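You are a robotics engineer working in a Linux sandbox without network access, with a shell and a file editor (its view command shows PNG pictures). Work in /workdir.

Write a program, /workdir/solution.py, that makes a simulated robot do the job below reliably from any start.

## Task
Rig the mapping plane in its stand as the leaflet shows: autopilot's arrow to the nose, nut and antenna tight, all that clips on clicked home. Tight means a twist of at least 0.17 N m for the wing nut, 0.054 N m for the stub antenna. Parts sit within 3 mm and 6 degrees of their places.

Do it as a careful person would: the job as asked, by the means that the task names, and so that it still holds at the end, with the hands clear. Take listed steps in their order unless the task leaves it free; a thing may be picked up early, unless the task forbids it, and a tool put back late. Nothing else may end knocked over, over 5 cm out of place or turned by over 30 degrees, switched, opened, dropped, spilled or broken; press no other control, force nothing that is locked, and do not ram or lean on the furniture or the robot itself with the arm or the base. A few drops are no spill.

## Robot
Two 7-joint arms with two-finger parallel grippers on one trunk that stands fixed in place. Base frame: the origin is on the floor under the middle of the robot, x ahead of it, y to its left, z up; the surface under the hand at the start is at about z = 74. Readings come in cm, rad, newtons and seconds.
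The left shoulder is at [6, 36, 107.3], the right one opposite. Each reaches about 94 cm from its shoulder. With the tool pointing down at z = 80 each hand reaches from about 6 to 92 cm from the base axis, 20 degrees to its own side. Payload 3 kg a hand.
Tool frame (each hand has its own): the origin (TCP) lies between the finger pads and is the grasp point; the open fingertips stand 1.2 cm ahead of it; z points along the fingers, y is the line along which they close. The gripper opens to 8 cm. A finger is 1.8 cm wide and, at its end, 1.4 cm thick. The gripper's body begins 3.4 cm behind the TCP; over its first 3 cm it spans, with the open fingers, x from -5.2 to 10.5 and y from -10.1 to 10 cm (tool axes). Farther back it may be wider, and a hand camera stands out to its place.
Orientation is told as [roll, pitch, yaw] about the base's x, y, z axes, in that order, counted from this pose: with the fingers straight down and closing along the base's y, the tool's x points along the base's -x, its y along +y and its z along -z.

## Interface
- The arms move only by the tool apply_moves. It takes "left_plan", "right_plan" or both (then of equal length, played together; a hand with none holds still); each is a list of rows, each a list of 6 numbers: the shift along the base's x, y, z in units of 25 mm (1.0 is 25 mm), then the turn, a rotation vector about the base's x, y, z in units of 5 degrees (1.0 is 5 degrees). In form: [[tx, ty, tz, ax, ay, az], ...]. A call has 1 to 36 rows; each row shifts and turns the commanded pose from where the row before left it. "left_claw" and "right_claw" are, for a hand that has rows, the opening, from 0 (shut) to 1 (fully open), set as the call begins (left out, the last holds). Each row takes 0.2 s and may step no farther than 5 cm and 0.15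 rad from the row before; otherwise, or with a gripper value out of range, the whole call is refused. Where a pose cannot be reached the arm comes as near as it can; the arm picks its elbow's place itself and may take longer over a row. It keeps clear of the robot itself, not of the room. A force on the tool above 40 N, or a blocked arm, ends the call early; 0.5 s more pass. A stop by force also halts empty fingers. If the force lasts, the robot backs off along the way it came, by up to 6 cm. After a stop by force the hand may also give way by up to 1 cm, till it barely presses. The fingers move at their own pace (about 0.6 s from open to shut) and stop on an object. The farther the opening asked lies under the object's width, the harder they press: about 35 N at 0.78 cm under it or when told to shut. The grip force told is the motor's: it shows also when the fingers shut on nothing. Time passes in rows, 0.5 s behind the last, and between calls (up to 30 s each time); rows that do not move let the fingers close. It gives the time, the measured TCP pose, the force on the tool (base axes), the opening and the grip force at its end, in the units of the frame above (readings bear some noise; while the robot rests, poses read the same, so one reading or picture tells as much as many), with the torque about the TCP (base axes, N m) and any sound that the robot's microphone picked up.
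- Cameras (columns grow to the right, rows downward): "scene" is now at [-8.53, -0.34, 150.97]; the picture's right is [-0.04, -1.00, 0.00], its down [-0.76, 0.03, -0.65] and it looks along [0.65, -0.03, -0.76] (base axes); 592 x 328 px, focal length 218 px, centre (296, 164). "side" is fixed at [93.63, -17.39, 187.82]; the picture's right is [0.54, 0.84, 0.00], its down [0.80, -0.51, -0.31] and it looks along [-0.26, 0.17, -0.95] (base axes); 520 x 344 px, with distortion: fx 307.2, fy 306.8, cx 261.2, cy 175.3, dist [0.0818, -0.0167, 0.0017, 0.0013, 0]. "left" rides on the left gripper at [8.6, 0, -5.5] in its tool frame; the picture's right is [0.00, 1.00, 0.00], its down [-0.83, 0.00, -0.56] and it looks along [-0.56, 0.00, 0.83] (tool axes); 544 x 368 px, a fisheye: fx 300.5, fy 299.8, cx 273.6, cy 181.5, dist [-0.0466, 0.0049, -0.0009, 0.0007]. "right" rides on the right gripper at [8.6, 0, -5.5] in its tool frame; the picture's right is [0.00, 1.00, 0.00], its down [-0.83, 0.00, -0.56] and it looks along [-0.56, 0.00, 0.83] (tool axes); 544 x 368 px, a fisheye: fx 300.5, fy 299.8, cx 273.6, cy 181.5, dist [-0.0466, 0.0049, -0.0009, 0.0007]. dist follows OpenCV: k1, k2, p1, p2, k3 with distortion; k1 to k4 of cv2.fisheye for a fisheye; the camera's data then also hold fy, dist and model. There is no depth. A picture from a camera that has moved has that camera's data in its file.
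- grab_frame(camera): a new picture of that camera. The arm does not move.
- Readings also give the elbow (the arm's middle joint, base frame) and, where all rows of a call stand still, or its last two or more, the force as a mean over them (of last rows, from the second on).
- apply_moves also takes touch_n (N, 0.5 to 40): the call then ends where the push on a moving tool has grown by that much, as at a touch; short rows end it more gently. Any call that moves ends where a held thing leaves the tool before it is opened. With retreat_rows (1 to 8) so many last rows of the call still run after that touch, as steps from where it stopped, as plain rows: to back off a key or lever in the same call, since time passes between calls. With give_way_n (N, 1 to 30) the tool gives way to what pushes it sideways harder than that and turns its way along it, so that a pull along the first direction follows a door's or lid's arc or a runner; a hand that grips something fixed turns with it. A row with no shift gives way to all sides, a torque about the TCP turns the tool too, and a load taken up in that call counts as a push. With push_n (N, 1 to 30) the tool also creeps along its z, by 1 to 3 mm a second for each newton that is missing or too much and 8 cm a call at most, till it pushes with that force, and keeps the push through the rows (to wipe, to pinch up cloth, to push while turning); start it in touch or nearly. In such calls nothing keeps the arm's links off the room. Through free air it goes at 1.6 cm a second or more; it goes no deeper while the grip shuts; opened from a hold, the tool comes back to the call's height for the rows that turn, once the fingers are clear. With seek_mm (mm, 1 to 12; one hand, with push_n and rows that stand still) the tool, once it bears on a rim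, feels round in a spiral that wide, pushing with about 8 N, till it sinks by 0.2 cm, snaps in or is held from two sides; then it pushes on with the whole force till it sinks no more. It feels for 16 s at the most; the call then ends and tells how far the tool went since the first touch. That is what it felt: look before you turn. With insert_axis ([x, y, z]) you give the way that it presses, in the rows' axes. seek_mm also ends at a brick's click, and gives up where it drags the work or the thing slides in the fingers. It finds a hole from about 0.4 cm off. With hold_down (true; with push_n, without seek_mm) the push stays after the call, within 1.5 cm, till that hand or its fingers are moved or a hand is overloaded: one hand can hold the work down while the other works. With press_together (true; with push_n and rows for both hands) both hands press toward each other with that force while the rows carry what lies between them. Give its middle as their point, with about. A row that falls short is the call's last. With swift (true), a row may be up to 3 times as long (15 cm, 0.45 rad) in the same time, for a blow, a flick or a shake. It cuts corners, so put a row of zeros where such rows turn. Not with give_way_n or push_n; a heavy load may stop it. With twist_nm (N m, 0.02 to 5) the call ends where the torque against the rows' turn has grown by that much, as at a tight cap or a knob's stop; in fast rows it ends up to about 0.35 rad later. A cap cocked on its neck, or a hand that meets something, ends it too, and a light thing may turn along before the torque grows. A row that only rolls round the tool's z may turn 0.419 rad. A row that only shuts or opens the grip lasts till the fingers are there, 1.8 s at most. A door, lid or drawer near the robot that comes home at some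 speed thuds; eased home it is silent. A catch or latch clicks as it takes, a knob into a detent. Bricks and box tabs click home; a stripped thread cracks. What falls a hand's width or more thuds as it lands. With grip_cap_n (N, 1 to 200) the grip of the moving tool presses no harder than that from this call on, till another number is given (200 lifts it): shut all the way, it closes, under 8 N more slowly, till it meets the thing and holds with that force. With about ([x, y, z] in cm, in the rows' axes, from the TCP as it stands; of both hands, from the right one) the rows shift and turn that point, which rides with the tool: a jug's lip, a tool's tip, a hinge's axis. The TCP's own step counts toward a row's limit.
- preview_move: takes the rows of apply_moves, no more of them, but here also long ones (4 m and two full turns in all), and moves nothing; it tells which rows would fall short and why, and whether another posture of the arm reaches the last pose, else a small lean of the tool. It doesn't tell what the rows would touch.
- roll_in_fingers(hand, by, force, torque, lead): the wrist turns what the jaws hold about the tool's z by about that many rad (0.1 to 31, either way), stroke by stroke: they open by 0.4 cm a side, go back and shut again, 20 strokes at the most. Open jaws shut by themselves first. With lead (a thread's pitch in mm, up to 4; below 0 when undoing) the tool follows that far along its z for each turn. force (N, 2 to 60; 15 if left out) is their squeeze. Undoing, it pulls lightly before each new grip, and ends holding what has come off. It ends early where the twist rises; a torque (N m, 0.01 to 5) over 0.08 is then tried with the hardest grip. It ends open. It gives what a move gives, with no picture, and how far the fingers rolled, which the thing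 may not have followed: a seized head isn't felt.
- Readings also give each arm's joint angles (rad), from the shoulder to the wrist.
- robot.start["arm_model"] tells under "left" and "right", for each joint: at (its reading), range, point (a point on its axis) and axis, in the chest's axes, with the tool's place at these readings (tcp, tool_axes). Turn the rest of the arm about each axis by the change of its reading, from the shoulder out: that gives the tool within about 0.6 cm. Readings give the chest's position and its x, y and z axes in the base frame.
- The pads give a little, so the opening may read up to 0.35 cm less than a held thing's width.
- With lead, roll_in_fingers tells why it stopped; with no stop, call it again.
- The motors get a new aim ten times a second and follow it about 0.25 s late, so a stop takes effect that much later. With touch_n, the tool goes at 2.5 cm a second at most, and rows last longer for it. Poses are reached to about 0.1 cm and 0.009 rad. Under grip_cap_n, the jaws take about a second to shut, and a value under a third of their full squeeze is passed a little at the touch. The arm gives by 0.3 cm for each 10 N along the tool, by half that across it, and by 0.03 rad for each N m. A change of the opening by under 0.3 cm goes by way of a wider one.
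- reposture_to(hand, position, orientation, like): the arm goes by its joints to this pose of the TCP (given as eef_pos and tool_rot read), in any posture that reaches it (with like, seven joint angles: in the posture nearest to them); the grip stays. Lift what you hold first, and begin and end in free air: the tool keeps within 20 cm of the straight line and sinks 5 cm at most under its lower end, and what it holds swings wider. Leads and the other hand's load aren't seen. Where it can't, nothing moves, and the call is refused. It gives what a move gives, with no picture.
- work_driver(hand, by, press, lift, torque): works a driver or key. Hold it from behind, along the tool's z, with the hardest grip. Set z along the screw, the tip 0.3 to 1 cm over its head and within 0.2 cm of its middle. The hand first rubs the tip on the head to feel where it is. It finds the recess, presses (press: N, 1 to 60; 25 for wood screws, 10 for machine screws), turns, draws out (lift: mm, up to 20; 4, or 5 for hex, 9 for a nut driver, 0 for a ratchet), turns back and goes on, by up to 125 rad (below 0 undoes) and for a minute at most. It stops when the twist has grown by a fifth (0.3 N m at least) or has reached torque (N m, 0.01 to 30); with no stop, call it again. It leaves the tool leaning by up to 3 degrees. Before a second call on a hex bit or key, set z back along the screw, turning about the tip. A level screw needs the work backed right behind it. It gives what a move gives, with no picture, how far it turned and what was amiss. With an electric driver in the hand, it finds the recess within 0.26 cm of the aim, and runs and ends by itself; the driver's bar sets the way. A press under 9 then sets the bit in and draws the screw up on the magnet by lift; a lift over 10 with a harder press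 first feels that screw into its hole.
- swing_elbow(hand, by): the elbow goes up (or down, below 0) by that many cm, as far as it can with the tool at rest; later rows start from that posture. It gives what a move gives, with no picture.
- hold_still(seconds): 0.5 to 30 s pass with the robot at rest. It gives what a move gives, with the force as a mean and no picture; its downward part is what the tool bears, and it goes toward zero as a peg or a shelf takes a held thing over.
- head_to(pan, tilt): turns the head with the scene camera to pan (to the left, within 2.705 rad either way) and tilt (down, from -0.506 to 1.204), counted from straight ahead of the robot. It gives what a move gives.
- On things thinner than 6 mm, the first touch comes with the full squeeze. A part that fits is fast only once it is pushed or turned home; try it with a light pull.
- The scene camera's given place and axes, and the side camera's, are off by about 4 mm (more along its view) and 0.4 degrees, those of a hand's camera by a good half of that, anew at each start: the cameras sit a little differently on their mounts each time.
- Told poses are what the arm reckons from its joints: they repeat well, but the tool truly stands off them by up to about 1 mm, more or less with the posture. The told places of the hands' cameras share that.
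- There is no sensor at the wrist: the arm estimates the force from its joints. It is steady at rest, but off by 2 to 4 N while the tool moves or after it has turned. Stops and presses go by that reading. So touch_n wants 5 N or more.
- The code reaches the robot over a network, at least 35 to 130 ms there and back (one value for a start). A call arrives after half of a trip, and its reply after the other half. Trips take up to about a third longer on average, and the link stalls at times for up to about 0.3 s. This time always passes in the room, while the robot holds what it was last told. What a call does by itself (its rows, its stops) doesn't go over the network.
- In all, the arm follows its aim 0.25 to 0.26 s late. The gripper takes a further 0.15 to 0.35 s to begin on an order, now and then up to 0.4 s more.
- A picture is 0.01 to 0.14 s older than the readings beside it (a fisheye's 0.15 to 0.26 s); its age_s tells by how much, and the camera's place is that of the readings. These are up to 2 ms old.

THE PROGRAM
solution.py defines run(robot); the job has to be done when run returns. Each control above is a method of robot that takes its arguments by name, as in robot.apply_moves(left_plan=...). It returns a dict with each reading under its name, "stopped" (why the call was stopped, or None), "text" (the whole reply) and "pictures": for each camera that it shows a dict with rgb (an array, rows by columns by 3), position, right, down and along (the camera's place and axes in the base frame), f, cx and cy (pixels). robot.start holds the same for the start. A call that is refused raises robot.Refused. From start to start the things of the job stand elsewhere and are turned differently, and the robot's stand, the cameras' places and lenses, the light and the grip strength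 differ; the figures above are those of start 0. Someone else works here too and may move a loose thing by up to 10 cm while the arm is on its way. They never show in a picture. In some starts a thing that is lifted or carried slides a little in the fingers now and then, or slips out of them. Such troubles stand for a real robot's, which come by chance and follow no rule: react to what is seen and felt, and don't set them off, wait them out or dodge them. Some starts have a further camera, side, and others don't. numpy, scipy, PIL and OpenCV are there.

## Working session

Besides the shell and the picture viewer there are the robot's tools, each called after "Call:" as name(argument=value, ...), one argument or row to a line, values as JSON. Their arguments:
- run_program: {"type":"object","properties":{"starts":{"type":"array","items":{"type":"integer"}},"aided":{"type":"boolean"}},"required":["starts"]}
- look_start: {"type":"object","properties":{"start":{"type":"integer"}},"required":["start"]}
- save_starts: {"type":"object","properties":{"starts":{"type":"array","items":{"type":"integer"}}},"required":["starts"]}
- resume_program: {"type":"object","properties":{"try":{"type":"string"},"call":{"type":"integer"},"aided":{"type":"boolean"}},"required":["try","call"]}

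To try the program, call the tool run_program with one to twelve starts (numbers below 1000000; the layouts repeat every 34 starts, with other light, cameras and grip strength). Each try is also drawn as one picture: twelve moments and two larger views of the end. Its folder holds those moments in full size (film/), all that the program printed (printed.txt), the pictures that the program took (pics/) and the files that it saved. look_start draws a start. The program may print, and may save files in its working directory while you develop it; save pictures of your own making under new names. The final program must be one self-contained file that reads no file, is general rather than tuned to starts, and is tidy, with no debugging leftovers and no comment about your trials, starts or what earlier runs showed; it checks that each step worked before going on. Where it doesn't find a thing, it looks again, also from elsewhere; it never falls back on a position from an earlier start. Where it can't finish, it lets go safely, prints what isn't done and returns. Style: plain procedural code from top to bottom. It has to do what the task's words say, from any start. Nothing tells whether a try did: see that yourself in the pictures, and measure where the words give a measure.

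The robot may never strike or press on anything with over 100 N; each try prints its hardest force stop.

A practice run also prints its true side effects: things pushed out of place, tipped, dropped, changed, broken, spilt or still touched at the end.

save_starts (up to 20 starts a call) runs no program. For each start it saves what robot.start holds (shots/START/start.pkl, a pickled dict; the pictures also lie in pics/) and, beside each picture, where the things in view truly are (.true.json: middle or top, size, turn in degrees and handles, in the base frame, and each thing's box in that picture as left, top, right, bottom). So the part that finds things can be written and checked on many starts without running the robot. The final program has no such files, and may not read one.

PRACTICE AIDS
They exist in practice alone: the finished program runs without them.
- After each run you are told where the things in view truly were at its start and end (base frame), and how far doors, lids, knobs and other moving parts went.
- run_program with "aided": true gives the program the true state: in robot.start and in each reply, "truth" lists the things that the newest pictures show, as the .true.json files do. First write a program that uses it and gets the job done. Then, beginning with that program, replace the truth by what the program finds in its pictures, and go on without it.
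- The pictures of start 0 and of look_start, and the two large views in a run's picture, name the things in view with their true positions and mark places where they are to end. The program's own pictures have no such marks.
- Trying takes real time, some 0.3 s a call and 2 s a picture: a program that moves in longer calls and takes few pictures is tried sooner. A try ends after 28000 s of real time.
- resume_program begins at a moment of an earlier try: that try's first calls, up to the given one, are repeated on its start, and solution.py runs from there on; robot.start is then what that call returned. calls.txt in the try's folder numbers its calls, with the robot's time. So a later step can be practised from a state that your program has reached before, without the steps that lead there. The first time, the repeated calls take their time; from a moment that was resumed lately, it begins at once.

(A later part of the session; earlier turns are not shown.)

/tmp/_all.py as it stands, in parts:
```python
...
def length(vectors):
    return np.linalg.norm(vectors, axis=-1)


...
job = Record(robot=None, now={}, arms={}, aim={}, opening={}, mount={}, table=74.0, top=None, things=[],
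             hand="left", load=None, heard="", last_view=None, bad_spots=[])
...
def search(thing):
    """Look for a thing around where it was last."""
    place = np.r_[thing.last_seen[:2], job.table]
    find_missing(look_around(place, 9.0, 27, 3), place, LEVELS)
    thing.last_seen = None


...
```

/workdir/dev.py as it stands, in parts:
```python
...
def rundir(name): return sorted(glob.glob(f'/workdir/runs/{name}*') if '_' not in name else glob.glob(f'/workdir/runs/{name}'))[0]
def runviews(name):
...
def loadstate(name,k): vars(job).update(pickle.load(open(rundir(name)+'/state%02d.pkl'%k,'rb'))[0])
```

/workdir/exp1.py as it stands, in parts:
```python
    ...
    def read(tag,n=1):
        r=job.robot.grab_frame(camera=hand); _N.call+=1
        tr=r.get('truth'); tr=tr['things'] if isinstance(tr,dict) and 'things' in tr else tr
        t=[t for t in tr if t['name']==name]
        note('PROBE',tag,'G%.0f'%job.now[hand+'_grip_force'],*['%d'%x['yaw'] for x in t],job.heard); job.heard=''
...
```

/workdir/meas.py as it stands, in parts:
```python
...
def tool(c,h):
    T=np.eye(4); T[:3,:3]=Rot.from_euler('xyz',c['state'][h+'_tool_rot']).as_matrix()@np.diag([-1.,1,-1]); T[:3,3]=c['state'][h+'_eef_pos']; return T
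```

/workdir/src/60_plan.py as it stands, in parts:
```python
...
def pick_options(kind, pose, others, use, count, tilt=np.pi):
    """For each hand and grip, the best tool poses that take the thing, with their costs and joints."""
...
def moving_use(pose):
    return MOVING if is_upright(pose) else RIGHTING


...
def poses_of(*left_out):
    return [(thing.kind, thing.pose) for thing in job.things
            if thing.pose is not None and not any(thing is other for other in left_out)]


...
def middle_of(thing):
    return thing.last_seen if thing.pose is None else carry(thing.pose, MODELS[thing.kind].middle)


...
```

```bash
cd /workdir && grep -h -B14 -A3 "TROUBLE.*passed its limit" runs/017_start{1,7,37}/log.txt | grep -v view | cut -c1-190
```

```text
  #581 1210s r 16 claw=1.0 [63.55 -30.21 87.41] F [0.8 0.6 -1.2] w 8.01 G0
examined fin 0.75 [63.98 -27.62 74.70] up [-0.02 -1.00 -0.08] ((0.75 95) (0.25 94) (0.10 94) (0.09 94) (0.07 94) (0.06 94) (0.05 0) (0.05 94) (0.04 0) (0.04 94) (0.04 0) (0.03 0))
slide fin right [3.44 -8.31 0.00] tilt 16.00
  #583 1218s r 15 claw=0.0 [64.66 -29.67 89.11] F [-0.5 -1.6 0.9] w 0.00 G21
refit fin [-0.11 -0.13 0.29] [0.35 -5.86 0.13] 0.82 seen 0.94
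  #585 1220s r 6 [64.27 -29.82 80.31] F [1.4 -0.5 1.2] w 0.00 G21
refit fin [0.03 0.02 -0.25] [0.84 -0.37 0.23] 0.74 seen 0.94
  #587 1221s r 3 [64.32 -29.84 77.64] F [0.5 -0.5 2.4] w 0.00 G21
  #588 1223s r 10 touch_n=6 [64.38 -29.83 77.11] F [-0.2 -0.3 0.5] w 0.00 G20 | row 9 (right): touch
  #589 1227s r 26 push_n=7 [66.23 -34.28 77.11] F [-0.7 -1.3 2.3] w 0.00 G21 | row 16 (right): the force on the tool passed its limit at 40 N (the readings are from after the stop); the comm
TROUBLE stopped in row 16 (right hand): the force on the tool passed its limit at 40 N (the readings are from after the stop); the commanded pose is now the measured one
  #590 1228s r 2 grip_cap_n=200 claw=0.07 [66.23 -34.26 77.11] F [0.2 -1.3 0.6] w 0.60 G0
  #591 1230s r 7 [66.10 -34.25 89.93] F [0.1 -0.2 -2.0] w 0.60 G0
  #592 1237s r 26 claw=1.0 [66.19 -32.51 95.88] F [-0.3 1.3 -4.4] w 8.01 G0
--
examined winglet 0.72 [70.75 -24.60 74.39] up [-0.01 1.00 -0.07] ((0.72 94) (0.21 94) (0.14 94) (0.14 94) (0.13 94) (0.13 94) (0.08 94) (0.05 1) (0.05 1) (0.05 95) (0.05 0) (0.04 0))
=== recovered winglet
==== step 14 winglet call 431 cpu 55 real 1038
slide winglet right [4.60 -4.60 0.00] tilt 0.00
  #432 897s r 16 claw=0.0 [71.16 -24.72 87.91] F [-1.0 -0.3 0.2] w 0.00 G22
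refit winglet [0.17 0.03 0.30] [2.02 0.91 -0.24] 0.85 seen 1.00
  #434 899s r 6 [71.35 -24.66 79.09] F [0.8 -0.2 1.0] w 0.00 G22
refit winglet [-0.02 -0.03 -0.08] [-0.74 -0.49 -0.02] 0.68 seen 1.00
  #436 900s r 3 [71.37 -24.70 76.62] F [1.6 1.0 2.2] w 0.00 G22
  #437 902s r 10 touch_n=6 [71.41 -24.63 76.41] F [-0.3 0.4 0.7] w 0.00 G22 | row 6 (right): touch
  #438 905s r 19 push_n=7 [74.21 -27.57 76.38] F [-0.6 -1.5 0.8] w 1.39 G0 | row 14 (right): the force on the tool passed its limit at 40 N (the readings are from after the stop); the comman
TROUBLE stopped in row 14 (right hand): the force on the tool passed its limit at 40 N (the readings are from after the stop); the commanded pose is now the measured one
  #439 906s r 2 grip_cap_n=200 claw=0.25 [74.24 -27.46 76.39] F [-0.6 -1.0 0.1] w 2.00 G0
  #440 908s r 7 [74.25 -27.53 89.98] F [-1.5 -0.6 -3.0] w 2.00 G0
  #441 911s r 6 claw=1.0 [75.82 -27.30 93.53] F [-1.7 -1.9 -4.1] w 7.97 G0
--
  #307 638s r 1 [67.44 -36.37 86.20] F [1.2 -2.4 -0.5] w 7.97 G0
  #308 639s r 2 [67.44 -36.66 86.10] F [1.1 -0.8 -1.1] w 7.97 G0
examined winglet 0.75 [67.42 -33.95 74.58] up [-0.00 -1.00 -0.07] ((0.75 94) (0.21 94) (0.13 94) (0.11 94) (0.10 94) (0.08 95) (0.07 0) (0.06 94) (0.06 95) (0.05 0) (0.05 0) (0.05 1))
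slide winglet right [2.00 0.00 0.00] tilt 0.00
  #310 651s r 14 claw=0.0 [68.58 -33.94 88.02] F [1.0 -3.3 -3.9] w 0.00 G32
refit winglet [0.02 0.00 0.03] [-0.95 1.48 0.34] 0.74 seen 1.00
  #312 653s r 6 [68.57 -33.94 79.08] F [0.1 -0.7 -2.4] w 0.00 G33
refit winglet [-0.01 -0.00 -0.11] [0.69 -0.10 -0.26] 0.67 seen 1.00
  #314 654s r 3 [68.60 -33.96 76.57] F [0.0 -2.2 0.4] w 0.00 G33
  #315 656s r 10 touch_n=6 [68.60 -33.98 76.41] F [0.0 0.1 -0.3] w 0.00 G34 | row 6 (right): touch
  #316 657s r 6 push_n=7 [69.20 -34.01 76.41] F [0.6 0.9 -1.0] w 1.36 G4 | row 4 (right): the force on the tool passed its limit at 40 N (the readings are from after the stop); the commanded
TROUBLE stopped in row 4 (right hand): the force on the tool passed its limit at 40 N (the readings are from after the stop); the commanded pose is now the measured one
  #317 658s r 2 grip_cap_n=200 claw=0.24 [69.22 -34.03 76.39] F [0.9 1.1 -1.4] w 1.93 G0
  #318 660s r 7 [69.23 -34.00 89.99] F [-0.9 1.0 -4.5] w 1.93 G0
  #319 663s r 7 claw=1.0 [70.32 -33.94 93.99] F [0.5 1.5 -2.6] w 7.97 G0
--
  #440 925s r 2 [70.43 -21.71 88.01] F [-2.4 -2.0 -1.4] w 0.00 G31
  #441 926s r 2 claw=1.0 [70.44 -21.71 88.01] F [-2.4 -1.6 -1.2] w 7.97 G0
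slid 0.98
slide fin right [3.44 -8.31 0.00] tilt 0.00
  #443 933s r 7 claw=0.0 [81.79 -26.26 89.16] F [1.5 -0.7 -1.2] w 0.00 G33
refit fin [0.01 -0.25 0.22] [2.24 -3.50 -1.56] 0.73 seen 1.00
  #445 935s r 6 [81.65 -26.60 80.29] F [-0.1 -0.9 -0.7] w 0.00 G33
refit fin [-0.03 0.08 -0.26] [0.18 0.42 -0.08] 0.69 seen 1.00
  #447 936s r 3 [81.64 -26.44 77.63] F [0.6 0.1 0.2] w 0.00 G33
  #448 939s r 10 touch_n=6 [81.66 -26.47 77.03] F [-0.5 0.3 0.3] w 0.00 G33 | row 10 (right): touch
  #449 940s r 26 push_n=7 [82.12 -27.42 77.06] F [0.1 -0.1 -0.9] w 0.59 G0 | row 5 (right): the force on the tool passed its limit at 40 N (the readings are from after the stop); the command
TROUBLE stopped in row 5 (right hand): the force on the tool passed its limit at 40 N (the readings are from after the stop); the commanded pose is now the measured one
  #450 942s r 2 grip_cap_n=200 claw=0.15 [82.08 -27.42 77.04] F [-0.4 -0.6 -1.1] w 1.20 G0
  #451 944s r 7 [82.10 -27.45 89.93] F [-1.6 1.2 -1.0] w 1.20 G0
  #452 948s r 16 claw=1.0 [81.45 -24.15 95.99] F [-0.9 0.3 -1.0] w 7.99 G0
```

```bash
cd /workdir && cat src/75_look.py; sed -n 146,242p src/40_search.py; cat ex.py; cat dev.py
```

```text
# ---------------------------------------------------------------- looking

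KIT = (("leaflet", 1), ("green wing", 1), ("red wing", 1), ("rest", 2), ("hatch", 1), ("tailplane", 1), ("pod", 2),
       ("clamp", 1), ("battery", 1), ("camera", 1), ("autopilot", 1), ("fin", 1), ("winglet", 2), ("antenna", 1),
       ("gps", 1), ("nut", 1), ("servo", 2))

# How high over the table a fallen part may lie: on it, on the stand or another part, or on the plane.
LEVELS = (0, 0.8, 2.2, 4.4, 6.1, 8.4, 9.8)

# In the fingers these show only their edge, so a small slide cannot be told.
EDGE_ON = ("winglet", "fin")


def new_thing(kind, pose):
    step = next((number for number, step in enumerate(STEPS) if step.kind == kind), None)
    return Record(kind=kind, pose=pose, step=step, seated=step is None, last_seen=None, doubted=False, moves=0,
                  staged=False, keep_off=[])


def lose(thing):
    if thing.pose is not None:
        thing.last_seen, thing.pose = middle_of(thing), None


def sweep(stations):
    """Pictures from both hands, side by side high over the table."""
    views = []
    for x, y, pitch, opening in stations:
        move_both({hand: shift(x, y + SIDE[hand] * 26, job.table + 32) @ turn(y=pitch * DEG) @ DOWN for hand in HANDS},
                  opening)
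        views += [take_view(hand) for hand in HANDS]
    return views


def survey():
    """Find out how the cameras sit on the hands, and where the table and all things on it are."""
    views = sweep([(53, 0, 24, 8), (53, 21, 24, 6), (72, 18, 8, 4), (75, 0, 8, 8), (72, -18, 8, 7), (53, -21, 24, 3)])
    for hand in HANDS:
        own = [view for view in views if view.hand == hand]
        told = np.mean([inverse(view.tool) @ view.told for view in own], 0)
        told[:3, :3] = Rotation.from_matrix(told[:3, :3]).as_matrix()
        job.mount[hand] = fit_mount(own, told)
        for view in own:
            view.pose = view.tool @ job.mount[hand]
    for stations in ([], [(46, -16, 10, 8), (62, -16, 30, 8), (62, 16, 30, 8), (46, 16, 10, 8)]):
        views += sweep(stations)
        volume = paint_volume(views, MAP_CORNER, MAP_CORNER + np.multiply(MAP_SIZE, MAP_CELL), job.table)
        job.things = [new_thing(kind, pose) for pose in find(views, volume, "fuselage", 1, [])
                      for kind in ("fuselage", "stand")]
        if job.things:
            break
    else:
        raise Trouble("the plane is nowhere to be seen")
    job.top = cv2.resize(volume.top, MAP_SIZE[::-1], interpolation=cv2.INTER_NEAREST) > 0
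    strike_out(volume, "stand", thing_called("stand").pose)
    for kind, count in KIT:
        poses = find(views, volume, kind, count, poses_of())
        job.things += [new_thing(kind, pose) for pose in poses + [None] * (count - len(poses))]
    for number in {thing.step for thing in loose_parts()}:
        part_for(number)
    note("survey", {k: v[:3] for k, v in DEBUG.items() if len(v) > dict(KIT).get(k, 1) or not v})  # DEV


def look_around(place, radius, height, count):
    """Pictures of a place from so many sides."""
    views, maps = [], height_maps(poses_of())
    turns = [turn(z=yaw * DEG) @ turn(y=pitch * DEG) @ DOWN @ shift(*-job.mount["left"][:3, 3])
             for yaw in range(0, 360, 30) for pitch in (-20, 0, 15, 30)]
    for eye in place + ring(0, 0, height, radius, count):
        tools = np.vstack([shift(*eye) @ shift(-back, 0, up) @ turns for back in (0, 8, 16) for up in (0, 6)])
        cameras = tools @ job.mount["left"]
        rays = place - cameras[:, :3, 3]
        askance = np.arccos((rays * (cameras[:, :3, 2] - 0.15 * cameras[:, :3, 1])).sum(1) / length(rays) / 1.02)
        tight = margins_kept(placed(tools, np.vstack([KEY_POINTS, finger_points(WIDEST)[::20]])), maps[3:]) == 0
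        costs = np.array([stance_costs(hand, tools, WIDEST, maps)[0] + 6 * askance ** 2 + 1.5 * (hand != job.hand)
                          + 0.2 * length(cameras[:, :3, 3] - eye) + 0.2 * length(tools[:, :3, 0] - job.aim[hand][:3, 0])
                          + 5 * tight for hand in HANDS])
        hand, k = np.unravel_index(costs.argmin(), costs.shape)
        if costs.min() < np.inf:
            work_with(HANDS[hand])
            travel(job.hand, tools[k], WIDEST)
            views.append(take_view(job.hand))
    return views


def find_missing(views, place, levels):
    """Look in pictures of a place for all things that are lost, and then closely at the parts that turn up."""
    missing = [thing for thing in job.things if thing.pose is None]
    for level in levels:
        wanted = [thing for thing in missing if thing.pose is None and (not level or thing.last_seen is not None)]
        if not wanted:
            break
        volume = paint_volume(views, place[:2] - 30, place[:2] + 30, job.table + level)
        for kind, pose in poses_of():
            strike_out(volume, kind, pose)
        for thing in wanted:
            downs = FALLEN.get(thing.kind, ())
            thing.pose = next(iter(find(views, volume, thing.kind, 1, poses_of(), downs)), None)
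            note("looked for", thing.kind, level, DEBUG[thing.kind][:3], thing.pose is not None and thing.pose[:3, 3])  # DEV
    for thing in missing:
        if thing.pose is not None:
            if thing.kind in GRIPS:
                examine(thing, 0.35)
            thing.last_seen, thing.staged = None, False


def examine(part, least):
    """Make sure of a part, and of which way up it lies, from close by on four sides."""
    views = look_around(middle_of(part), 11.0, 13 + MODELS[part.kind].radius, 4)
    others = near_to(poses_of(part), part.kind, part.pose)
    score, part.pose = which_way_up(views, part.kind, part.pose, others, job.table)
    note("examined", part.kind, score, middle_of(part), "up", part.pose[2, :3], DEBUG["way"])  # DEV
    if score < least:
        lose(part)


def search(thing):
    """Look for a thing around where it was last."""
    place = np.r_[thing.last_seen[:2], job.table]
    find_missing(look_around(place, 9.0, 27, 3), place, LEVELS)
    thing.last_seen = None


def uncover(part):
    """Look all over the table for a part, and then under the wings."""
    for place in itertools.product((45, 75), (45, 15, -15, -45), [job.table]):
        if part.pose is None:
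            find_missing(look_around(np.array(place), 12.0, 27, 3), np.array(place), LEVELS[:1])
    if part.pose is None:
        wing = next((thing for thing in loose_parts() if thing.kind.endswith("wing") and not thing.moves), None)
        if not wing or not move_aside(wing):
            raise Hopeless(f"the {part.kind} is nowhere to be seen")


def fit_again(thing, views, reaches):
    """A thing's pose fitted anew, and its agreement with the last picture that should show it."""
    others = near_to(poses_of(thing), thing.kind, thing.pose)
    if thing.kind == "fuselage":
        spread = [0.15, 0.15, 0.06, 0.001, 0.001, 0.002]
    elif thing.kind.endswith("wing") or lean(thing.pose) > 3 * DEG:
        spread = [0.3, 0.3, 0.3, 0.05, 0.05, 0.05]
    else:
        spread = [0.3, 0.3, 0.06, 0.004, 0.004, 0.05]
    pose = fit_pose(views, thing.kind, thing.pose, spread, others, reaches)
    if not thing.seated:
        views = [max(views[::-1], key=lambda view: min(share_in_sight(view, thing.kind, pose, others), 0.6))]
    return pose, agreement(views, thing.kind, pose, others)


def refit(thing, views, reaches):
    """Fit a thing anew to close pictures; tells whether it may still be there."""
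    pose, score = fit_again(thing, views, reaches)
    share = max(share_in_sight(view, thing.kind, pose, near_to(poses_of(thing), thing.kind, pose)) for view in views)
    note("refit", thing.kind, pose[:3, 3] - thing.pose[:3, 3], turn_between(thing.pose, pose) / DEG, score, "seen", share)  # DEV
    if score > 0.3:
        thing.pose = pose
    return score > (0.08 if thing.doubted else 0.18) or share < 0.3


def strayed(view):
    """The loose parts that this picture should show well, and does not."""
    return [part for part in loose_parts() if length(middle_of(part) - view.pose[:3, 3]) < 30
            and share_in_sight(view, part.kind, part.pose, poses_of(part)) > 0.9
            and fit_again(part, [view], (8, 4, 3))[1] < 0.12]


def refit_load(views):
    """See how the held part has slid or turned in the fingers; tells whether it can be made out."""
    kind, held = job.load.part.kind, job.load.held
    own = [changed(view, tool=SAME, pose=job.mount[view.hand], load=[]) for view in views[-1:]]
    steps = [(0, 0, down, 0, tilt, 0) for down, tilt in ((0, 0), (0.5, 0), (1.2, 0), (0.2, 0.2), (0.2, -0.2))]
    spread = [0.2, 0.05, 0.4, 0.02, 0.15, 0.02]
    if ASKEW in job.load.hold.uses:
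        steps += [np.r_[0, 0, 0, share * turn_onto(axis * np.sign(axis[1]), (0, 1, 0))]
                  for axis in held[:3, :3].T if abs(axis[1]) > 0.4 for share in (0.5, 1)]
        spread = [0.4, 0.2, 0.4, 0.15, 0.15, 0.15]
    fits = [fit_pose(own, kind, nudged(held, np.array(step), 0.35 * UP), spread, (), (14, 8, 4, 3)) for step in steps]
    scores = [agreement(own, kind, fit) + 0.05 * (fit is fits[0]) for fit in fits]
    wide = fits[np.argmax(scores)]
    pose = fit_pose(own, kind, wide, [0.03, 0.05, 0.2, 0.005, 0.04, 0.005], (), (4, 3), expected=held)
    m = MODELS[kind].middle  # DEV
    note("in hand", kind, "wide", carry(wide, m) - carry(held, m), turn_between(held, wide) / DEG, agreement(own, kind, wide), "tight",  # DEV
         carry(pose, m) - carry(held, m), turn_between(held, pose) / DEG, agreement(own, kind, pose))  # DEV
    if agreement(own, kind, wide) > agreement(own, kind, pose) + 0.08:
        pose = wide
    corners = MODELS[kind].corners
    least = 0.35 if kind in EDGE_ON else 0.15
    if length(carry(pose, corners) - carry(held, corners)).mean() > least and max(scores) > 0.3:
        note("SLID")  # DEV
        job.load.held = pose
        views[-1].load = [(kind, views[-1].tool @ pose)]
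    return max(scores) > 0.22
FLAT = [1.0, 1.0, 0.08, 0.01, 0.01, 0.3]
LOOSE = [1.0, 1.0, 1.0, 0.25, 0.25, 0.3]
LOOK_ALIKE = {"autopilot": (90, 180, 270), "camera": (90,), "winglet": (180,), "fin": (180,), "tailplane": (180,)}


def share_in_sight(view, kind, pose, others):
    model = MODELS[kind]
    return in_sight(view, carry(pose, model.skin[model.skin_picks[::5]]), others).mean()


def best_views(views, kind, pose, others, count):
    """The views that show most of the thing."""
    middle = carry(pose, MODELS[kind].middle)
    worth = [share_in_sight(view, kind, pose, others) / length(middle - view.pose[:3, 3]) ** 2 for view in views]
    return [views[k] for k in np.argsort(worth)[::-1][:count] if worth[k] > 0]


def near_to(others, kind, pose, distance=8.0):
    middle = carry(pose, MODELS[kind].middle)
    return [(other, place) for other, place in others if length(carry(place, MODELS[other].middle) - middle)
            < MODELS[kind].radius + MODELS[other].radius + distance]


def settle(views, kind, pose, others):
    """The best fit from a rough pose, with the poses that look like it tried too, and its agreement."""
    others = near_to(others, kind, pose)
    views = best_views(views, kind, pose, others, 4)
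    if kind.endswith("wing"):
        starts = [raised(pose, 1.0) @ turn(y=tilt * DEG) for tilt in (0, -16, 16)] + [pose]
        fits = [fit_pose(views, kind, start, LOOSE, others, (14, 10, 6, 3)) for start in starts]
    else:
        first = fit_pose(views, kind, pose, FLAT, others, (8, 5, 3))
        pivot = first[:3, 3] if is_upright(first) else carry(first, MODELS[kind].middle)
        starts = [nudged(first, np.r_[0, 0, 0, 0, 0, angle * DEG], pivot) for angle in LOOK_ALIKE.get(kind, ())]
        fits = [first] + [fit_pose(views, kind, start, FLAT, others, (8, 5, 3)) for start in starts]
    return max(((agreement(views, kind, fit, others), fit) for fit in fits), key=lambda pair: pair[0])


def find(views, volume, kind, count, others, downs=()):
    """Poses of up to so many things of a kind besides the known others, upright or with one of these sides down."""
    starts = [start for down in downs for start in likely_poses(volume, kind, resting(kind, SAME, down), 2)]
    fits, due = [], len(starts)
    for tried, start in enumerate(starts + likely_poses(volume, kind, SAME, count + 6)):
        fits.append(settle(views, kind, start, others))
        fits.sort(key=lambda pair: -pair[0])
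        middles = np.array([carry(pose, MODELS[kind].middle) for _, pose in fits])
        fits = [fit for k, fit in enumerate(fits) if (length(middles[:k] - middles[k]) > 0.6 * MODELS[kind].radius).all()]
        if tried >= due and sum(score > 0.6 for score, _ in fits) >= count:
            break
    DEBUG[kind] = [round(float(f[0]), 2) for f in fits]  # DEV
    poses = [pose for score, pose in fits[:count] if score > 0.35]
    for pose in poses:
        strike_out(volume, kind, pose)
    return poses


# The height of the face that bears a print, or the hatch's peg.
MARKED = {"battery": 3.3, "camera": 3.3, "autopilot": 3.25, "gps": 1.4, "hatch": 2.6}


def top_marks(views, kind, pose, others):
    """From -1 where the part's top looks blank to 1 where it shows its mark; 0 if it is out of sight."""
    grid = np.linspace(-0.9, 0.9, 31)
    points, votes = carry(pose, box(grid, grid, [MARKED.get(kind, 0)])), []
    for view in views if kind in MARKED else ():
        ray = view.pose[:3, 3] - points.mean(0)
        if ray @ pose[:3, 2] > 0.3 * length(ray) and in_sight(view, points[::7], others).all():
            red, _, blue = np.log(sample(view.image, project(view, points)) + 25.0).T.reshape(3, 31, 31)
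            face = red - blue if kind == "hatch" else red
            detail = cv2.GaussianBlur(face, None, 1.0) - cv2.GaussianBlur(face, None, 3.2)
            votes.append(np.clip((detail[3:-3, 3:-3].std() - 0.038) / 0.02, -1, 1))
            DEBUG.setdefault("marks", []).append(round(float(detail[3:-3, 3:-3].std()), 3))  # DEV
    return np.mean(votes) if votes else 0.0


def which_way_up(views, kind, pose, others, table):
    """The best fit with any side of the part down at this place, or leaning on something, and its score."""
    model, fits = MODELS[kind], []
    middle, level = carry(pose, model.middle), max(carry(pose, model.corners)[:, 2].min(), table)

    def judged(start, spread, handicap):
        fit = fit_pose(views, kind, start, spread, others, (14, 8, 5, 3))
        handicap += 0.3 * max(table - 0.25 - carry(fit, model.corners)[:, 2].min(), 0)
        return agreement(views, kind, fit, others) + 0.2 * top_marks(views, kind, fit, others) - handicap, fit

    for quarter in Rotation.create_group("O").as_rotvec():
        start = nudged(pose, np.r_[0, 0, 0, pose[:3, :3] @ quarter], middle)
        lying = raised(at_rest(kind, start), level)
        if length(turn_between(start, lying)) < 30 * DEG:
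            fits.append(judged(lying, FLAT, 0.02 * (not is_upright(lying))))
    fits.sort(key=lambda pair: -pair[0])
    DEBUG["way"] = [(round(float(s), 2), int(lean(f) / DEG + 0.5)) for s, f in fits[:12]]  # DEV
    fits += [judged(fit @ turn(x=roll * DEG), LOOSE, 0.05) for _, fit in fits[:3] for roll in (0, 20, -20)]
    return max(fits, key=lambda pair: pair[0])


DEBUG = {}  # DEV
"""ex.py RUN kind nth : the views of the nth examination"""
from dev import *
name,kind,k=sys.argv[1],sys.argv[2],int(sys.argv[3])
V=runviews(name); L=open(rundir(name)+'/log.txt').read()
n=int(re.findall(r'view (\d+)\nexamined '+kind,L)[k]); print(n)
vs=[V[k] for k in range(n-3,n+1)]
stack([cv2.resize(gam(v.image,.8),None,fx=.72,fy=.72,interpolation=cv2.INTER_AREA) for v in vs])
import os
os.environ['OPENBLAS_NUM_THREADS']='1'
import glob,pickle,re,sys,time,numpy as np,cv2
from meas import stack,frame,gam
np.set_printoptions(precision=3,suppress=True,linewidth=170)
def source(upto='99'):
    return ''.join(open(f).read() for f in sorted(glob.glob('/workdir/src/*.py')) if os.path.basename(f)[:2]<=upto)
open('/tmp/_all.py','w').write(source()); exec(compile(source(),'/tmp/_all.py','exec'))
def tool_of(st,h):
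    T=np.eye(4); T[:3,:3]=Rotation.from_euler('xyz',st[h+'_tool_rot']).as_matrix()@np.diag([-1.,1,-1]); T[:3,3]=st[h+'_eef_pos']; return T
def mkview(c,mount=None):
    h=c['hand']; T=tool_of(c['state'],h)
    v=Record(image=c['rgb'],tool=T,pose=T@(MOUNT if mount is None else mount[h]),lens=[float(x) for x in (c['f'],c['fy'],c['cx'],c['cy'],*c['dist'])],fingers=finger_poses(c['state'][h+'_gripper_width']),hand=h,state=c['state'],tag=c.get('tag'),load=[])
    v.table=table_colour(v.image)
    return v
def loadviews(path,mount=None): return [mkview(c,mount) for c in pickle.load(open(glob.glob(f'/workdir/runs/{path}*/shots.pkl')[0],'rb'))]
def overlay(view,items,size=400,others=(),box=None,g=0.7,pad=12):
    cs=[c for c in (edge_cues(view,k,p,others,3) for k,p in items) if c]
    if not cs and box is None: return np.zeros((10,10,3),np.uint8)
    if box is None:
        px=np.vstack([c.pixels for c in cs]); x0,y0=np.maximum(px.min(0)-pad,0).astype(int); x1,y1=np.minimum(px.max(0)+pad,[544,368]).astype(int)
    else: x0,y0,x1,y1=box
    sc=size/max(x1-x0,(y1-y0)); im=cv2.resize(gam(view.image[y0:y1,x0:x1],g),None,fx=sc,fy=sc,interpolation=cv2.INTER_CUBIC)
    for c in cs:
        ok=(c.strength*(abs(c.offsets)<1)).max(1)>.3
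        for p,o in zip(c.pixels,ok):
            x,y=np.round((p-[x0,y0]+.5)*sc-.5).astype(int)
            if 0<=y<im.shape[0]-1 and 0<=x<im.shape[1]-1: im[y:y+1+(sc>1.3),x:x+1+(sc>1.3)]=(0,255,0) if o else (255,0,255)
    return im
KIND={'autopilot':'autopilot','bay hatch':'hatch','gps puck':'gps','green-banded wing':'green wing','red-banded wing':'red wing','mapping camera':'camera','motor pod':'pod','plane battery':'battery','stub antenna':'antenna','tail fin':'fin','tailplane':'tailplane','wing clamp':'clamp','wing nut':'nut','wing servo':'servo','winglet':'winglet'}
def true_things(s):
    from tr import truth
    out=[]
    for t in truth(s%34):
        k=KIND[t['name']]; p=frame(*t['centre'],t['yaw']+90)@shift(*-MODELS[k].middle)
        if t['tilt']==0: p[2,3]=t['foot_top_z'][0]
        out.append((k,p,t['tilt']))
    return out
def note(*a): print(*a)
def rundir(name): return sorted(glob.glob(f'/workdir/runs/{name}*') if '_' not in name else glob.glob(f'/workdir/runs/{name}'))[0]
def runviews(name):
    d=rundir(name); out={}
    with open(d+'/views.pkl','rb') as f:
        while True:
            try: v=Record(**pickle.load(f))
            except EOFError: break
            out[v.number]=v
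    S=sorted(glob.glob(d+'/state*.pkl')); mount=pickle.load(open(S[0],'rb'))[0]['mount'] if S else {h:MOUNT for h in HANDS}
    job.mount=mount
    class L(dict):
        def __getitem__(s,k):
            v=dict.__getitem__(s,k)
            if v.image is None: v.image=np.ascontiguousarray(cv2.imread(d+'/v%03d.png'%k)[:,:,::-1]); v.pose=v.tool@mount[v.hand]
            return v
    return L(out)
def loadstate(name,k): vars(job).update(pickle.load(open(rundir(name)+'/state%02d.pkl'%k,'rb'))[0])
```

```bash
cd /workdir && cat > t4.py <<'E'
from sim import *
def at(name,pattern,nth=0):
    L=open(rundir(name)+'/log.txt').read(); m=list(re.finditer(pattern,L))[nth]
    step=int(re.findall(r'==== step (\d+)',L[:m.start()])[-1]); loadstate(name,step)
    n=int(re.search(r'view (\d+)',L[m.start():])[1]); V=runviews(name)
    for t,(k,p) in zip(job.things,V[n].things): t.pose=p
    return V,n
if __name__=='__main__':
  for f in sorted(glob.glob('runs/017*')):
    name=f[5:]
    for i,m in enumerate(re.finditer(r'\nslide (\w+) \w+ (.*)',open(f+'/log.txt').read())):
        V,n=at(name,r'\nslide ',i); job.bad_spots=[]
        p=min((t for t in job.things if t.kind==m[1] and t.pose is not None),key=lambda t:length((middle_of(t)-V[n].tool[:3,3])[:2]))
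        oth=poses_of(p); f1=lambda o:len(pick_options(p.kind,p.pose,o,moving_use(p.pose),4))
        print(name,m[1],m[2],middle_of(p).round(1),'opts',f1(oth),'blockers',[k for j,(k,_) in enumerate(oth) if not f1([oth[j]])])
E
timeout 500 python t4.py
```

```text
017_start0 winglet [-0.00 -4.00 0.00] tilt 0.00 [73.1 -7.  74.6] opts 0 blockers []
017_start0 winglet [6.50 0.00 0.00] tilt 0.00 [64.7 -9.4 74.5] opts 0 blockers ['stand']
017_start1 winglet [-0.00 -4.00 0.00] tilt 0.00 [ 73.8 -14.3  74.6] opts 1 blockers []
017_start1 winglet [1.41 -1.41 0.00] tilt 0.00 [ 79.4 -50.3  74.6] opts 1 blockers []
017_start1 fin [3.44 -8.31 0.00] tilt 16.00 [ 64.  -27.6  74.7] opts 0 blockers ['stand']
017_start1 fin [4.60 -4.60 0.00] tilt 0.00 [ 65.6 -31.4  74.7] opts 0 blockers []
017_start25 winglet [-2.83 -2.83 0.00] tilt 0.00 [ 77.9 -12.6  74.5] opts 0 blockers ['leaflet']
017_start3 pod [-6.01 2.49 0.00] tilt 16.00 [91.  31.9 75.5] opts 0 blockers ['leaflet']
017_start3 winglet [2.49 -6.01 0.00] tilt 0.00 [65.6 -9.3 74.3] opts 0 blockers []
017_start3 winglet [0.00 2.00 0.00] tilt 0.00 [ 65.7 -16.1  74.7] opts 2 blockers []
017_start3 winglet [0.77 -1.85 0.00] tilt 0.00 [ 66.6 -30.9  74.6] opts 1 blockers []
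017_start32 winglet [-1.53 3.70 0.00] tilt 0.00 [ 75.7 -11.1  74.6] opts 0 blockers ['winglet']
017_start32 fin [-6.01 -2.49 0.00] tilt 0.00 [52.4 -3.5 74.7] opts 0 blockers ['fuselage']
017_start32 antenna [2.49 -6.01 0.00] tilt 0.00 [73.8  2.1 74.7] opts 0 blockers ['fuselage']
017_start32 antenna [-0.77 -1.85 0.00] tilt 0.00 [74.7 -0.9 74.8] opts 2 blockers []
017_start35 winglet [1.85 -0.77 0.00] tilt 16.00 [ 39.8 -43.   74.6] opts 0 blockers ['pod']
017_start35 fin [-4.00 0.00 0.00] tilt 8.00 [ 59.5 -42.   74.7] opts 0 blockers []
017_start35 fin [-1.85 -0.77 0.00] tilt 8.00 [ 57.6 -42.   74.7] opts 0 blockers []
017_start37 winglet [2.00 0.00 0.00] tilt 0.00 [ 67.4 -34.   74.6] opts 1 blockers []
017_start37 winglet [2.00 0.00 0.00] tilt 0.00 [ 67.8 -33.9  74.6] opts 1 blockers []
017_start37 tailplane [-4.00 0.00 0.00] tilt 0.00 [ 75.  -22.   74.4] opts 0 blockers ['fin']
017_start37 fin [3.44 -8.31 0.00] tilt 0.00 [ 80.3 -23.2  74.8] opts 0 blockers ['leaflet']
017_start37 fin [-0.00 -9.00 0.00] tilt 16.00 [ 80.7 -23.5  74.8] opts 0 blockers ['leaflet']
017_start37 fin [0.77 -1.85 0.00] tilt 0.00 [ 80.7 -30.1  74.8] opts 1 blockers []
017_start7 nut [2.49 6.01 0.00] tilt 0.00 [67.3 42.2 74.9] opts 1 blockers []
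017_start7 winglet [4.60 -4.60 0.00] tilt 0.00 [ 70.8 -24.6  74.4] opts 0 blockers ['stand']
017_start7 fin [-0.00 -6.50 0.00] tilt 32.11 [ 72.8 -13.2  74.6] opts 0 blockers ['fuselage', 'stand']
017_start7 fin [-0.00 -4.00 0.00] tilt 24.00 [ 72.9 -14.8  74.7] opts 0 blockers ['fuselage']
017_start7 fin [0.77 -1.85 0.00] tilt 8.00 [ 73.  -17.1  74.7] opts 0 blockers ['fuselage']
```

```bash
cd /workdir && sed -n 313,318p runs/017_start37/calls.txt | cut -c1-300; cat src/50_arms.py | sed -n 60,162p; cat src/70_job.py
```

```text
313 652.8 s grab_frame
314 654.1 s apply_moves
315 655.8 s apply_moves
316 657.0 s apply_moves
317 658.2 s apply_moves
318 660.2 s apply_moves
    low, high = arm.ranges[:, 0] + 0.1, arm.ranges[:, 1] - 0.1
    low[3], low[5] = 0.68, 0.15
    middle = (low[6] + high[6]) / 2
    joints = np.tile([0, 0.5, 0, 1.7, 0, 0.95, 0], (len(tools), 1))
    joints[:, 0], joints[:, 6] = -side * bearing, middle + wrapped(side * (yaw - bearing) - middle)
    ease = np.array([1, 1, 0.05, 1, 1, 1, 1])
    for _ in range(14):
        poses, points, axes = arm_poses(hand, joints)
        miss = np.hstack([(tools - poses)[:, :3, 3] / 30,
                          np.cross(poses[:, :3, :3], tools[:, :3, :3], axis=1).sum(2) / 2])
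        slopes = np.concatenate([np.cross(axes, poses[:, None, :3, 3] - points) / 30, axes], 2) * ease[:, None]
        step = slopes @ np.linalg.solve(slopes.transpose(0, 2, 1) @ slopes + 0.002 * np.eye(6), miss[..., None])
        joints = np.clip(joints + np.clip(ease * step[..., 0], -0.4, 0.4), low, high)
    slack = np.minimum(joints - low, high - joints)
    strain = (np.maximum(1 - slack / 0.4, 0) ** 2).sum(1) + 0.3 * joints[:, 4] ** 2
    return joints, np.where(length(miss) < 0.002, strain, np.inf)


def joints_now(hand):
    return np.array(job.now[hand + "_joint angles"], float)


def rows_through(start, goals, pace):
    """Rows of apply_moves that lead through the poses in steps of so many cm."""
    rows = []
    for goal in goals:
        way, twist = goal[:3, 3] - start[:3, 3], turn_between(start, goal)
        count = int(max(length(way) / pace, length(twist) / 0.145)) + 1
        rows += [(np.r_[way / 2.5, twist / (5 * DEG)] / count).tolist()] * count
        start = goal
    return rows


def move(hand, goals, pace=4.5, rest=0, opening=None, **options):
    """Lead the tool through the poses, then rest for so many rows. Gives why it was stopped, or None."""
    start = job.aim[hand]
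    rows = rows_through(start, goals, pace) + [[0.0] * 6] * rest
    if opening is not None:
        job.opening[hand] = float(np.clip(opening, 0, WIDEST))
        options[hand + "_claw"] = job.opening[hand] / WIDEST
    job.aim[hand] = goals[-1] if len(goals) else start
    for first in range(0, len(rows), 36):
        stopped = call("apply_moves", **{hand + "_plan": rows[first:first + 36]}, **options)["stopped"]
        options.pop(hand + "_claw", None)
        if stopped:
            job.aim[hand] = tool_pose(hand)
            if "row's line" in stopped and len(goals) == 1:
                way = goals[0][:3, 3] - start[:3, 3]
                part = (tool_pose(hand)[:3, 3] - start[:3, 3]) @ way / (way @ way + 1e-9)
                job.aim[hand] = nudged(start, part * np.r_[way, turn_between(start, goals[0])], start[:3, 3])
            return stopped
    if "push_n" in options or length(tool_pose(hand)[:3, 3] - job.aim[hand][:3, 3]) > 1.0:
        job.aim[hand] = tool_pose(hand)
    return None


def glide(hand, goals, **options):
    """A move through free air that nothing should stop; if it ends off its goal, it is mended once."""
    stopped = move(hand, goals, **options)
    there = tool_pose(hand)
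    if not stopped and max(length((there - goals[-1])[:3, 3]), 10 * length(turn_between(there, goals[-1]))) > 0.28:
        note("mended", (there - goals[-1])[:3, 3], turn_between(there, goals[-1]) / DEG)  # DEV
        move(hand, [], rest=1)
        job.aim[hand] = tool_pose(hand)
        stopped = move(hand, goals[-1:], pace=1.0, rest=1)
    if stopped:
        raise Trouble(stopped)


def move_both(goals, opening):
    plans = {hand + "_plan": rows_through(job.aim[hand], [goals[hand]], 4.5) for hand in HANDS}
    count = max(map(len, plans.values())) + 1
    plans = {name: rows + [[0.0] * 6] * (count - len(rows)) for name, rows in plans.items()}
    stopped = call("apply_moves", **plans, left_claw=opening / WIDEST, right_claw=opening / WIDEST)["stopped"]
    for hand in HANDS:
        short = stopped or length(tool_pose(hand)[:3, 3] - goals[hand][:3, 3]) > 1.0
        job.aim[hand], job.opening[hand] = tool_pose(hand) if short else goals[hand], opening


def reposture(hand, tool, joints):
    """Bring the arm back to its usual posture, in free air."""
    angles = Rotation.from_matrix((tool @ DOWN)[:3, :3]).as_euler("xyz")
    try:
        stopped = call("reposture_to", hand=hand, position=tool[:3, 3].tolist(), orientation=angles.tolist(),
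                       like=joints.tolist())["stopped"]
    except Trouble:
        return
    job.aim[hand] = tool_pose(hand) if stopped else tool


def take_view(hand):
    picture = job.robot.grab_frame(camera=hand)["pictures"][hand]
    tool, told = tool_pose(hand), shift(*picture["position"])
    told[:3, :3] = np.transpose([picture[axis] for axis in ("right", "down", "along")])
    opening = job.now[hand + "_gripper_width"]
    image = np.ascontiguousarray(picture["rgb"], np.uint8)
    view = Record(hand=hand, image=image, table=table_colour(image), tool=tool, told=told,
                  load=[(job.load.part.kind, tool @ job.load.held)] if job.load else [],
                  pose=tool @ job.mount[hand] if hand in job.mount else told,
                  lens=[float(picture[name]) for name in ("f", "fy", "cx", "cy")] + list(map(float, picture["dist"])),
                  fingers=finger_poses(job.opening[hand] if abs(job.opening[hand] - opening) < 0.12 else opening))
    job.last_view = view
    return view


# ---------------------------------------------------------------- getting about

def yaw_and_tilt(tool):
    yaw = np.arctan2(-tool[0, 1] - tool[1, 0], tool[1, 1] - tool[0, 0])
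    return yaw, turn_between(turn(z=yaw) @ DOWN, tool)


def route(hand, goal):
    """Tool poses from above where the hand is to above the goal, clear of all things."""
    start, maps = job.aim[hand], height_maps(poses_of())
    (yaw, tilt), (end_yaw, end_tilt) = yaw_and_tilt(start), yaw_and_tilt(goal)
    change = solve_arm(hand, [goal])[0][0] - joints_now(hand)
    swing = SIDE[hand] * (change[6] - change[0])
    swing += wrapped(end_yaw - yaw - swing)
    points = np.vstack([BODY_POINTS[::3], finger_points(0)[::5], finger_points(WIDEST)[::5]])
    if job.load:
        model = MODELS[job.load.part.kind]
        points = np.vstack([points, carry(job.load.held, model.skin[model.skin_picks])])
    for farthest, height in itertools.product((100, 72, 62, 50), (14, 18, 23, 29, 41)):
        corners = np.array([start[:3, 3], start[:3, 3], goal[:3, 3], goal[:3, 3]])
        corners[:, 2] = np.maximum(corners[:, 2], job.table + height)
        corners[1:3, 0] = np.minimum(corners[1:3, 0], farthest)
        marks = np.cumsum(np.r_[0, length(np.diff(corners, axis=0))] / 4.4
                          + [0, 1e-6, 1e-6, 1e-6])
        marks[2:] += max(np.hypot(swing, length(end_tilt - tilt)) / 0.14 - (marks[2] - marks[1]), 0)
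        path = []
        for mark in np.linspace(0, marks[-1], 2 * int(marks[-1]) + 3):
            part = np.interp(mark, marks, [0, 0, 1, 1])
            path.append(shift(*(np.interp(mark, marks, axis) for axis in corners.T))
                        @ turn(*tilt + part * (end_tilt - tilt)) @ turn(z=yaw + part * swing) @ DOWN)
        joints, strain = solve_arm(hand, path)
        if (margins_kept(placed(path, points) - UP, maps[3:]).all() and arm_is_clear(hand, path, joints, maps).all()
                and np.isfinite(strain[2:-2]).all()):
            break
    return path[::2]


def travel(hand, goal, opening=None):
    """Rise, cross over and come down to the goal."""
    path = route(hand, goal)
    glide(hand, [path[0], *path, path[-1], goal], opening=opening)
    joints = solve_arm(hand, [goal])[0][0]
    if np.abs(joints - joints_now(hand)).max() > 0.45 or length(tool_pose(hand)[:3, 3] - goal[:3, 3]) > 0.5:
        note("joints off", joints_now(hand) - joints)  # DEV
        reposture(hand, goal, joints)


def parking(hand):
    return shift(37, SIDE[hand] * 50, job.table + 38) @ turn(z=-SIDE[hand] * 70 * DEG) @ DOWN


def park(hand):
    if length(job.aim[hand][:3, 3] - parking(hand)[:3, 3]) > 1:
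        travel(hand, parking(hand))


def work_with(hand):
    """Only one hand at a time is over the work."""
    park(HANDS[hand == "left"])
    job.hand = hand
```

```bash
cd /workdir && cat > solution.py <<'E'
def run(robot):
    def mv(tag, rows, **k):
        r = robot.apply_moves(right_plan=[[x/2.5, y/2.5, z/2.5, 0, 0, 0] for x, y, z in rows], **k)
        print(tag, r["right_eef_pos"], r["right_force"], r["right_gripper_width"], (r["stopped"] or "")[:70]); return r
    mv("still", [(0,0,0)]*3)
    mv("press", [(0,0,-.1)]*2+[(0,0,0)]*2)
    for dx, dy in ((.33,0),(0,-.33),(-.33,0),(0,.33),(.25,-.25),(-.25,.25)):
        if mv("pos", [(dx,dy,0)]*10)["stopped"]: return
    for dx, dy in ((.33,0),(0,-.33),(-.33,0),(0,.33),(.25,-.25),(-.25,.25)):
        if mv("push", [(dx,dy,0)]*10, push_n=7, insert_axis=[0,0,-1])["stopped"]: return
E
```

```text
(no output)
```

Call:
resume_program(
  try="017_start37",
  call=315,
)

```text
start 37: the program ran to its end; ended at 670 s after 7 calls; force stops 1, the hardest at 40 N; side effects: plane pod on the floor; plane winglet is still touched; picture: runs/018_start37/film.png
truly, at the start (base frame, cm): plane battery middle [45.0, 17.6, 75.7], turned -84.0 degrees; mapping camera middle [65.7, 23.2, 75.7], turned 92.0 degrees; autopilot middle [45.5, 23.0, 75.6], turned -93.0 degrees; red-banded wing middle [53.7, -53.2, 75.9], turned -58.0 degrees; wing servo middle [50.3, 10.3, 75.4], turned 62.0 degrees; green-banded wing middle [40.5, 46.3, 75.9], turned -169.0 degrees; wing servo middle [36.8, 18.5, 75.4], turned 8.0 degrees; wing clamp middle [73.3, 26.2, 74.4], turned 164.0 degrees; tailplane middle [74.9, -21.9, 74.4], turned -90.0 degrees; bay hatch middle [68.2, 46.2, 75.6], turned -100.0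 degrees; gps puck middle [40.3, 29.0, 74.7], turned -60.0 degrees; wing nut middle [63.9, 28.2, 74.7], turned -7.0 degrees; tail fin middle [83.9, -29.5, 78.1], turned -58.0 degrees; stub antenna middle [58.0, -30.9, 77.0], turned 119.0 degrees; motor pod middle [32.2, -13.3, 75.7], turned 160.0 degrees; motor pod middle [45.5, -28.1, 75.7], turned 18.0 degrees
truly, at the end (base frame, cm): plane battery middle [45.0, 17.6, 75.7], turned -84.0 degrees; mapping camera middle [65.7, 23.2, 75.7], turned 92.0 degrees; autopilot middle [45.5, 23.0, 75.6], turned -93.0 degrees; red-banded wing middle [53.7, -53.2, 75.9], turned -58.0 degrees; wing servo middle [50.3, 10.3, 75.4], turned 62.0 degrees; green-banded wing middle [40.5, 46.3, 75.9], turned -169.0 degrees; wing servo middle [36.8, 18.5, 75.4], turned 8.0 degrees; wing clamp middle [73.3, 26.2, 74.4], turned 164.0 degrees; tailplane middle [74.9, -21.9, 74.4], turned -90.0 degrees; bay hatch middle [68.2, 46.2, 75.6], turned -100.0 degrees; gps puck middle [40.3, 29.0, 74.7], turned -60.0 degrees; wing nut middle [75.7, 36.1, 74.7], turned 105.0 degrees; tail fin middle [83.9, -29.5, 78.1], turned -58.0 degrees; stub antenna middle [58.0, -30.9, 77.0], turned 119.0 degrees; motor pod middle [51.7, 84.1, 1.7], turned -2.0 degrees; motor pod middle [45.5, -28.1, 75.7], turned 18.0 degrees
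still [68.51, -33.97, 76.43] [0.9, 0.5, -0.7] 0.0 
press [68.54, -33.98, 76.41] [-0.6, 0.6, 3.3] 0.0 
pos [71.82, -33.98, 76.42] [-4.3, 0.7, 4.0] 0.0 
pos [71.89, -37.11, 76.43] [1.2, 3.9, 3.3] 0.0 
pos [68.7, -37.3, 76.42] [4.7, 1.7, 2.3] 0.0 
pos [68.6, -34.02, 76.43] [-0.8, -3.7, 4.2] 0.0 
pos [69.0, -34.28, 76.44] [0.3, -1.5, -0.3] 0.8 stopped in row 4 (right hand): the force on the tool passed its limit
```

```bash
cd /workdir && cat > solution.py <<'E'
import cv2
def run(robot):
    def mv(tag, rows, **k):
        r = robot.apply_moves(right_plan=[[x/2.5, y/2.5, z/2.5, 0, 0, 0] for x, y, z in rows], **k)
        print(tag, r["right_eef_pos"], r["right_force"], r["right_gripper_width"], (r["stopped"] or "")[:70]); return r
    mv("up", [(0,0,.5)]+[(0,0,0)]*2)
    mv("open", [(0,0,0)]*3, right_claw=0.025)
    mv("press", [(0,0,-.1)]*7+[(0,0,0)]*2)
    ims=[robot.grab_frame(camera="right")["pictures"]["right"]["rgb"]]
    for dx, dy in ((.33,0),(0,-.33),(-.33,0),(0,.33),(.25,-.25),(-.25,.25))*3:
        if mv("pos", [(dx,dy,0)]*10)["stopped"]: break
    ims+=[robot.grab_frame(camera="right")["pictures"]["right"]["rgb"]]
    cv2.imwrite("/workdir/v/a.png", cv2.hconcat(ims)[:,:,::-1])
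E
```

```text
(no output)
```

Call:
resume_program(
  try="017_start37",
  call=315,
)

```text
start 37: the program ran to its end; ended at 688 s after 16 calls; force stops 1, the hardest at 40 N; side effects: plane pod on the floor; plane winglet is still touched; picture: runs/019_start37/film.png
truly, at the start (base frame, cm): plane battery middle [45.0, 17.6, 75.7], turned -84.0 degrees; mapping camera middle [65.7, 23.2, 75.7], turned 92.0 degrees; autopilot middle [45.5, 23.0, 75.6], turned -93.0 degrees; red-banded wing middle [53.7, -53.2, 75.9], turned -58.0 degrees; wing servo middle [50.3, 10.3, 75.4], turned 62.0 degrees; green-banded wing middle [40.5, 46.3, 75.9], turned -169.0 degrees; wing servo middle [36.8, 18.5, 75.4], turned 8.0 degrees; wing clamp middle [73.3, 26.2, 74.4], turned 164.0 degrees; tailplane middle [74.9, -21.9, 74.4], turned -90.0 degrees; bay hatch middle [68.2, 46.2, 75.6], turned -100.0 degrees; gps puck middle [40.3, 29.0, 74.7], turned -60.0 degrees; wing nut middle [63.9, 28.2, 74.7], turned -7.0 degrees; tail fin middle [83.9, -29.5, 78.1], turned -58.0 degrees; stub antenna middle [58.0, -30.9, 77.0], turned 119.0 degrees; motor pod middle [32.2, -13.3, 75.7], turned 160.0 degrees; motor pod middle [45.5, -28.1, 75.7], turned 18.0 degrees
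truly, at the end (base frame, cm): plane battery middle [45.0, 17.6, 75.7], turned -84.0 degrees; mapping camera middle [65.7, 23.2, 75.7], turned 92.0 degrees; autopilot middle [45.5, 23.0, 75.6], turned -93.0 degrees; red-banded wing middle [53.7, -53.2, 75.9], turned -58.0 degrees; wing servo middle [50.3, 10.3, 75.4], turned 62.0 degrees; green-banded wing middle [40.5, 46.3, 75.9], turned -169.0 degrees; wing servo middle [36.8, 18.5, 75.4], turned 8.0 degrees; wing clamp middle [73.3, 26.2, 74.4], turned 164.0 degrees; tailplane middle [74.9, -21.9, 74.4], turned -90.0 degrees; bay hatch middle [68.2, 46.2, 75.6], turned -100.0 degrees; gps puck middle [40.3, 29.0, 74.7], turned -60.0 degrees; wing nut middle [75.7, 36.1, 74.7], turned 105.0 degrees; tail fin middle [83.9, -29.5, 78.1], turned -58.0 degrees; stub antenna middle [58.0, -30.9, 77.0], turned 119.0 degrees; motor pod middle [45.5, -28.1, 75.7], turned 18.0 degrees; winglet middle [67.8, -34.2, 74.6], turned 133.0 degrees
up [68.52, -33.96, 76.9] [1.2, 1.7, -1.7] 0.0 
open [68.53, -33.96, 76.9] [1.0, 1.9, -1.6] 0.2 
press [68.59, -33.99, 76.41] [-1.6, 1.6, 2.7] 0.21 
pos [71.86, -33.95, 76.42] [-2.0, 0.3, 4.5] 0.21 
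pos [71.92, -37.13, 76.42] [3.5, 3.9, 2.7] 0.19 
pos [68.66, -37.28, 76.42] [2.3, 0.0, 2.9] 0.2 
pos [68.6, -34.03, 76.42] [-0.9, -3.1, 2.3] 0.22 
pos [71.07, -36.37, 76.43] [-1.6, 3.0, 3.2] 0.2 
pos [68.61, -34.02, 76.41] [2.8, -0.5, 2.5] 0.21 
pos [71.79, -33.93, 76.42] [-4.0, 0.4, 5.4] 0.2 
pos [71.87, -37.11, 76.44] [1.9, 3.5, 5.1] 0.2 
pos [68.67, -37.24, 76.42] [2.2, 0.9, 2.4] 0.2 
pos [68.6, -34.01, 76.42] [0.5, -1.4, 3.7] 0.22 
pos [69.21, -34.57, 76.43] [-0.1, 1.0, 0.8] 0.2 stopped in row 5 (right hand): the force on the tool passed its limit
```

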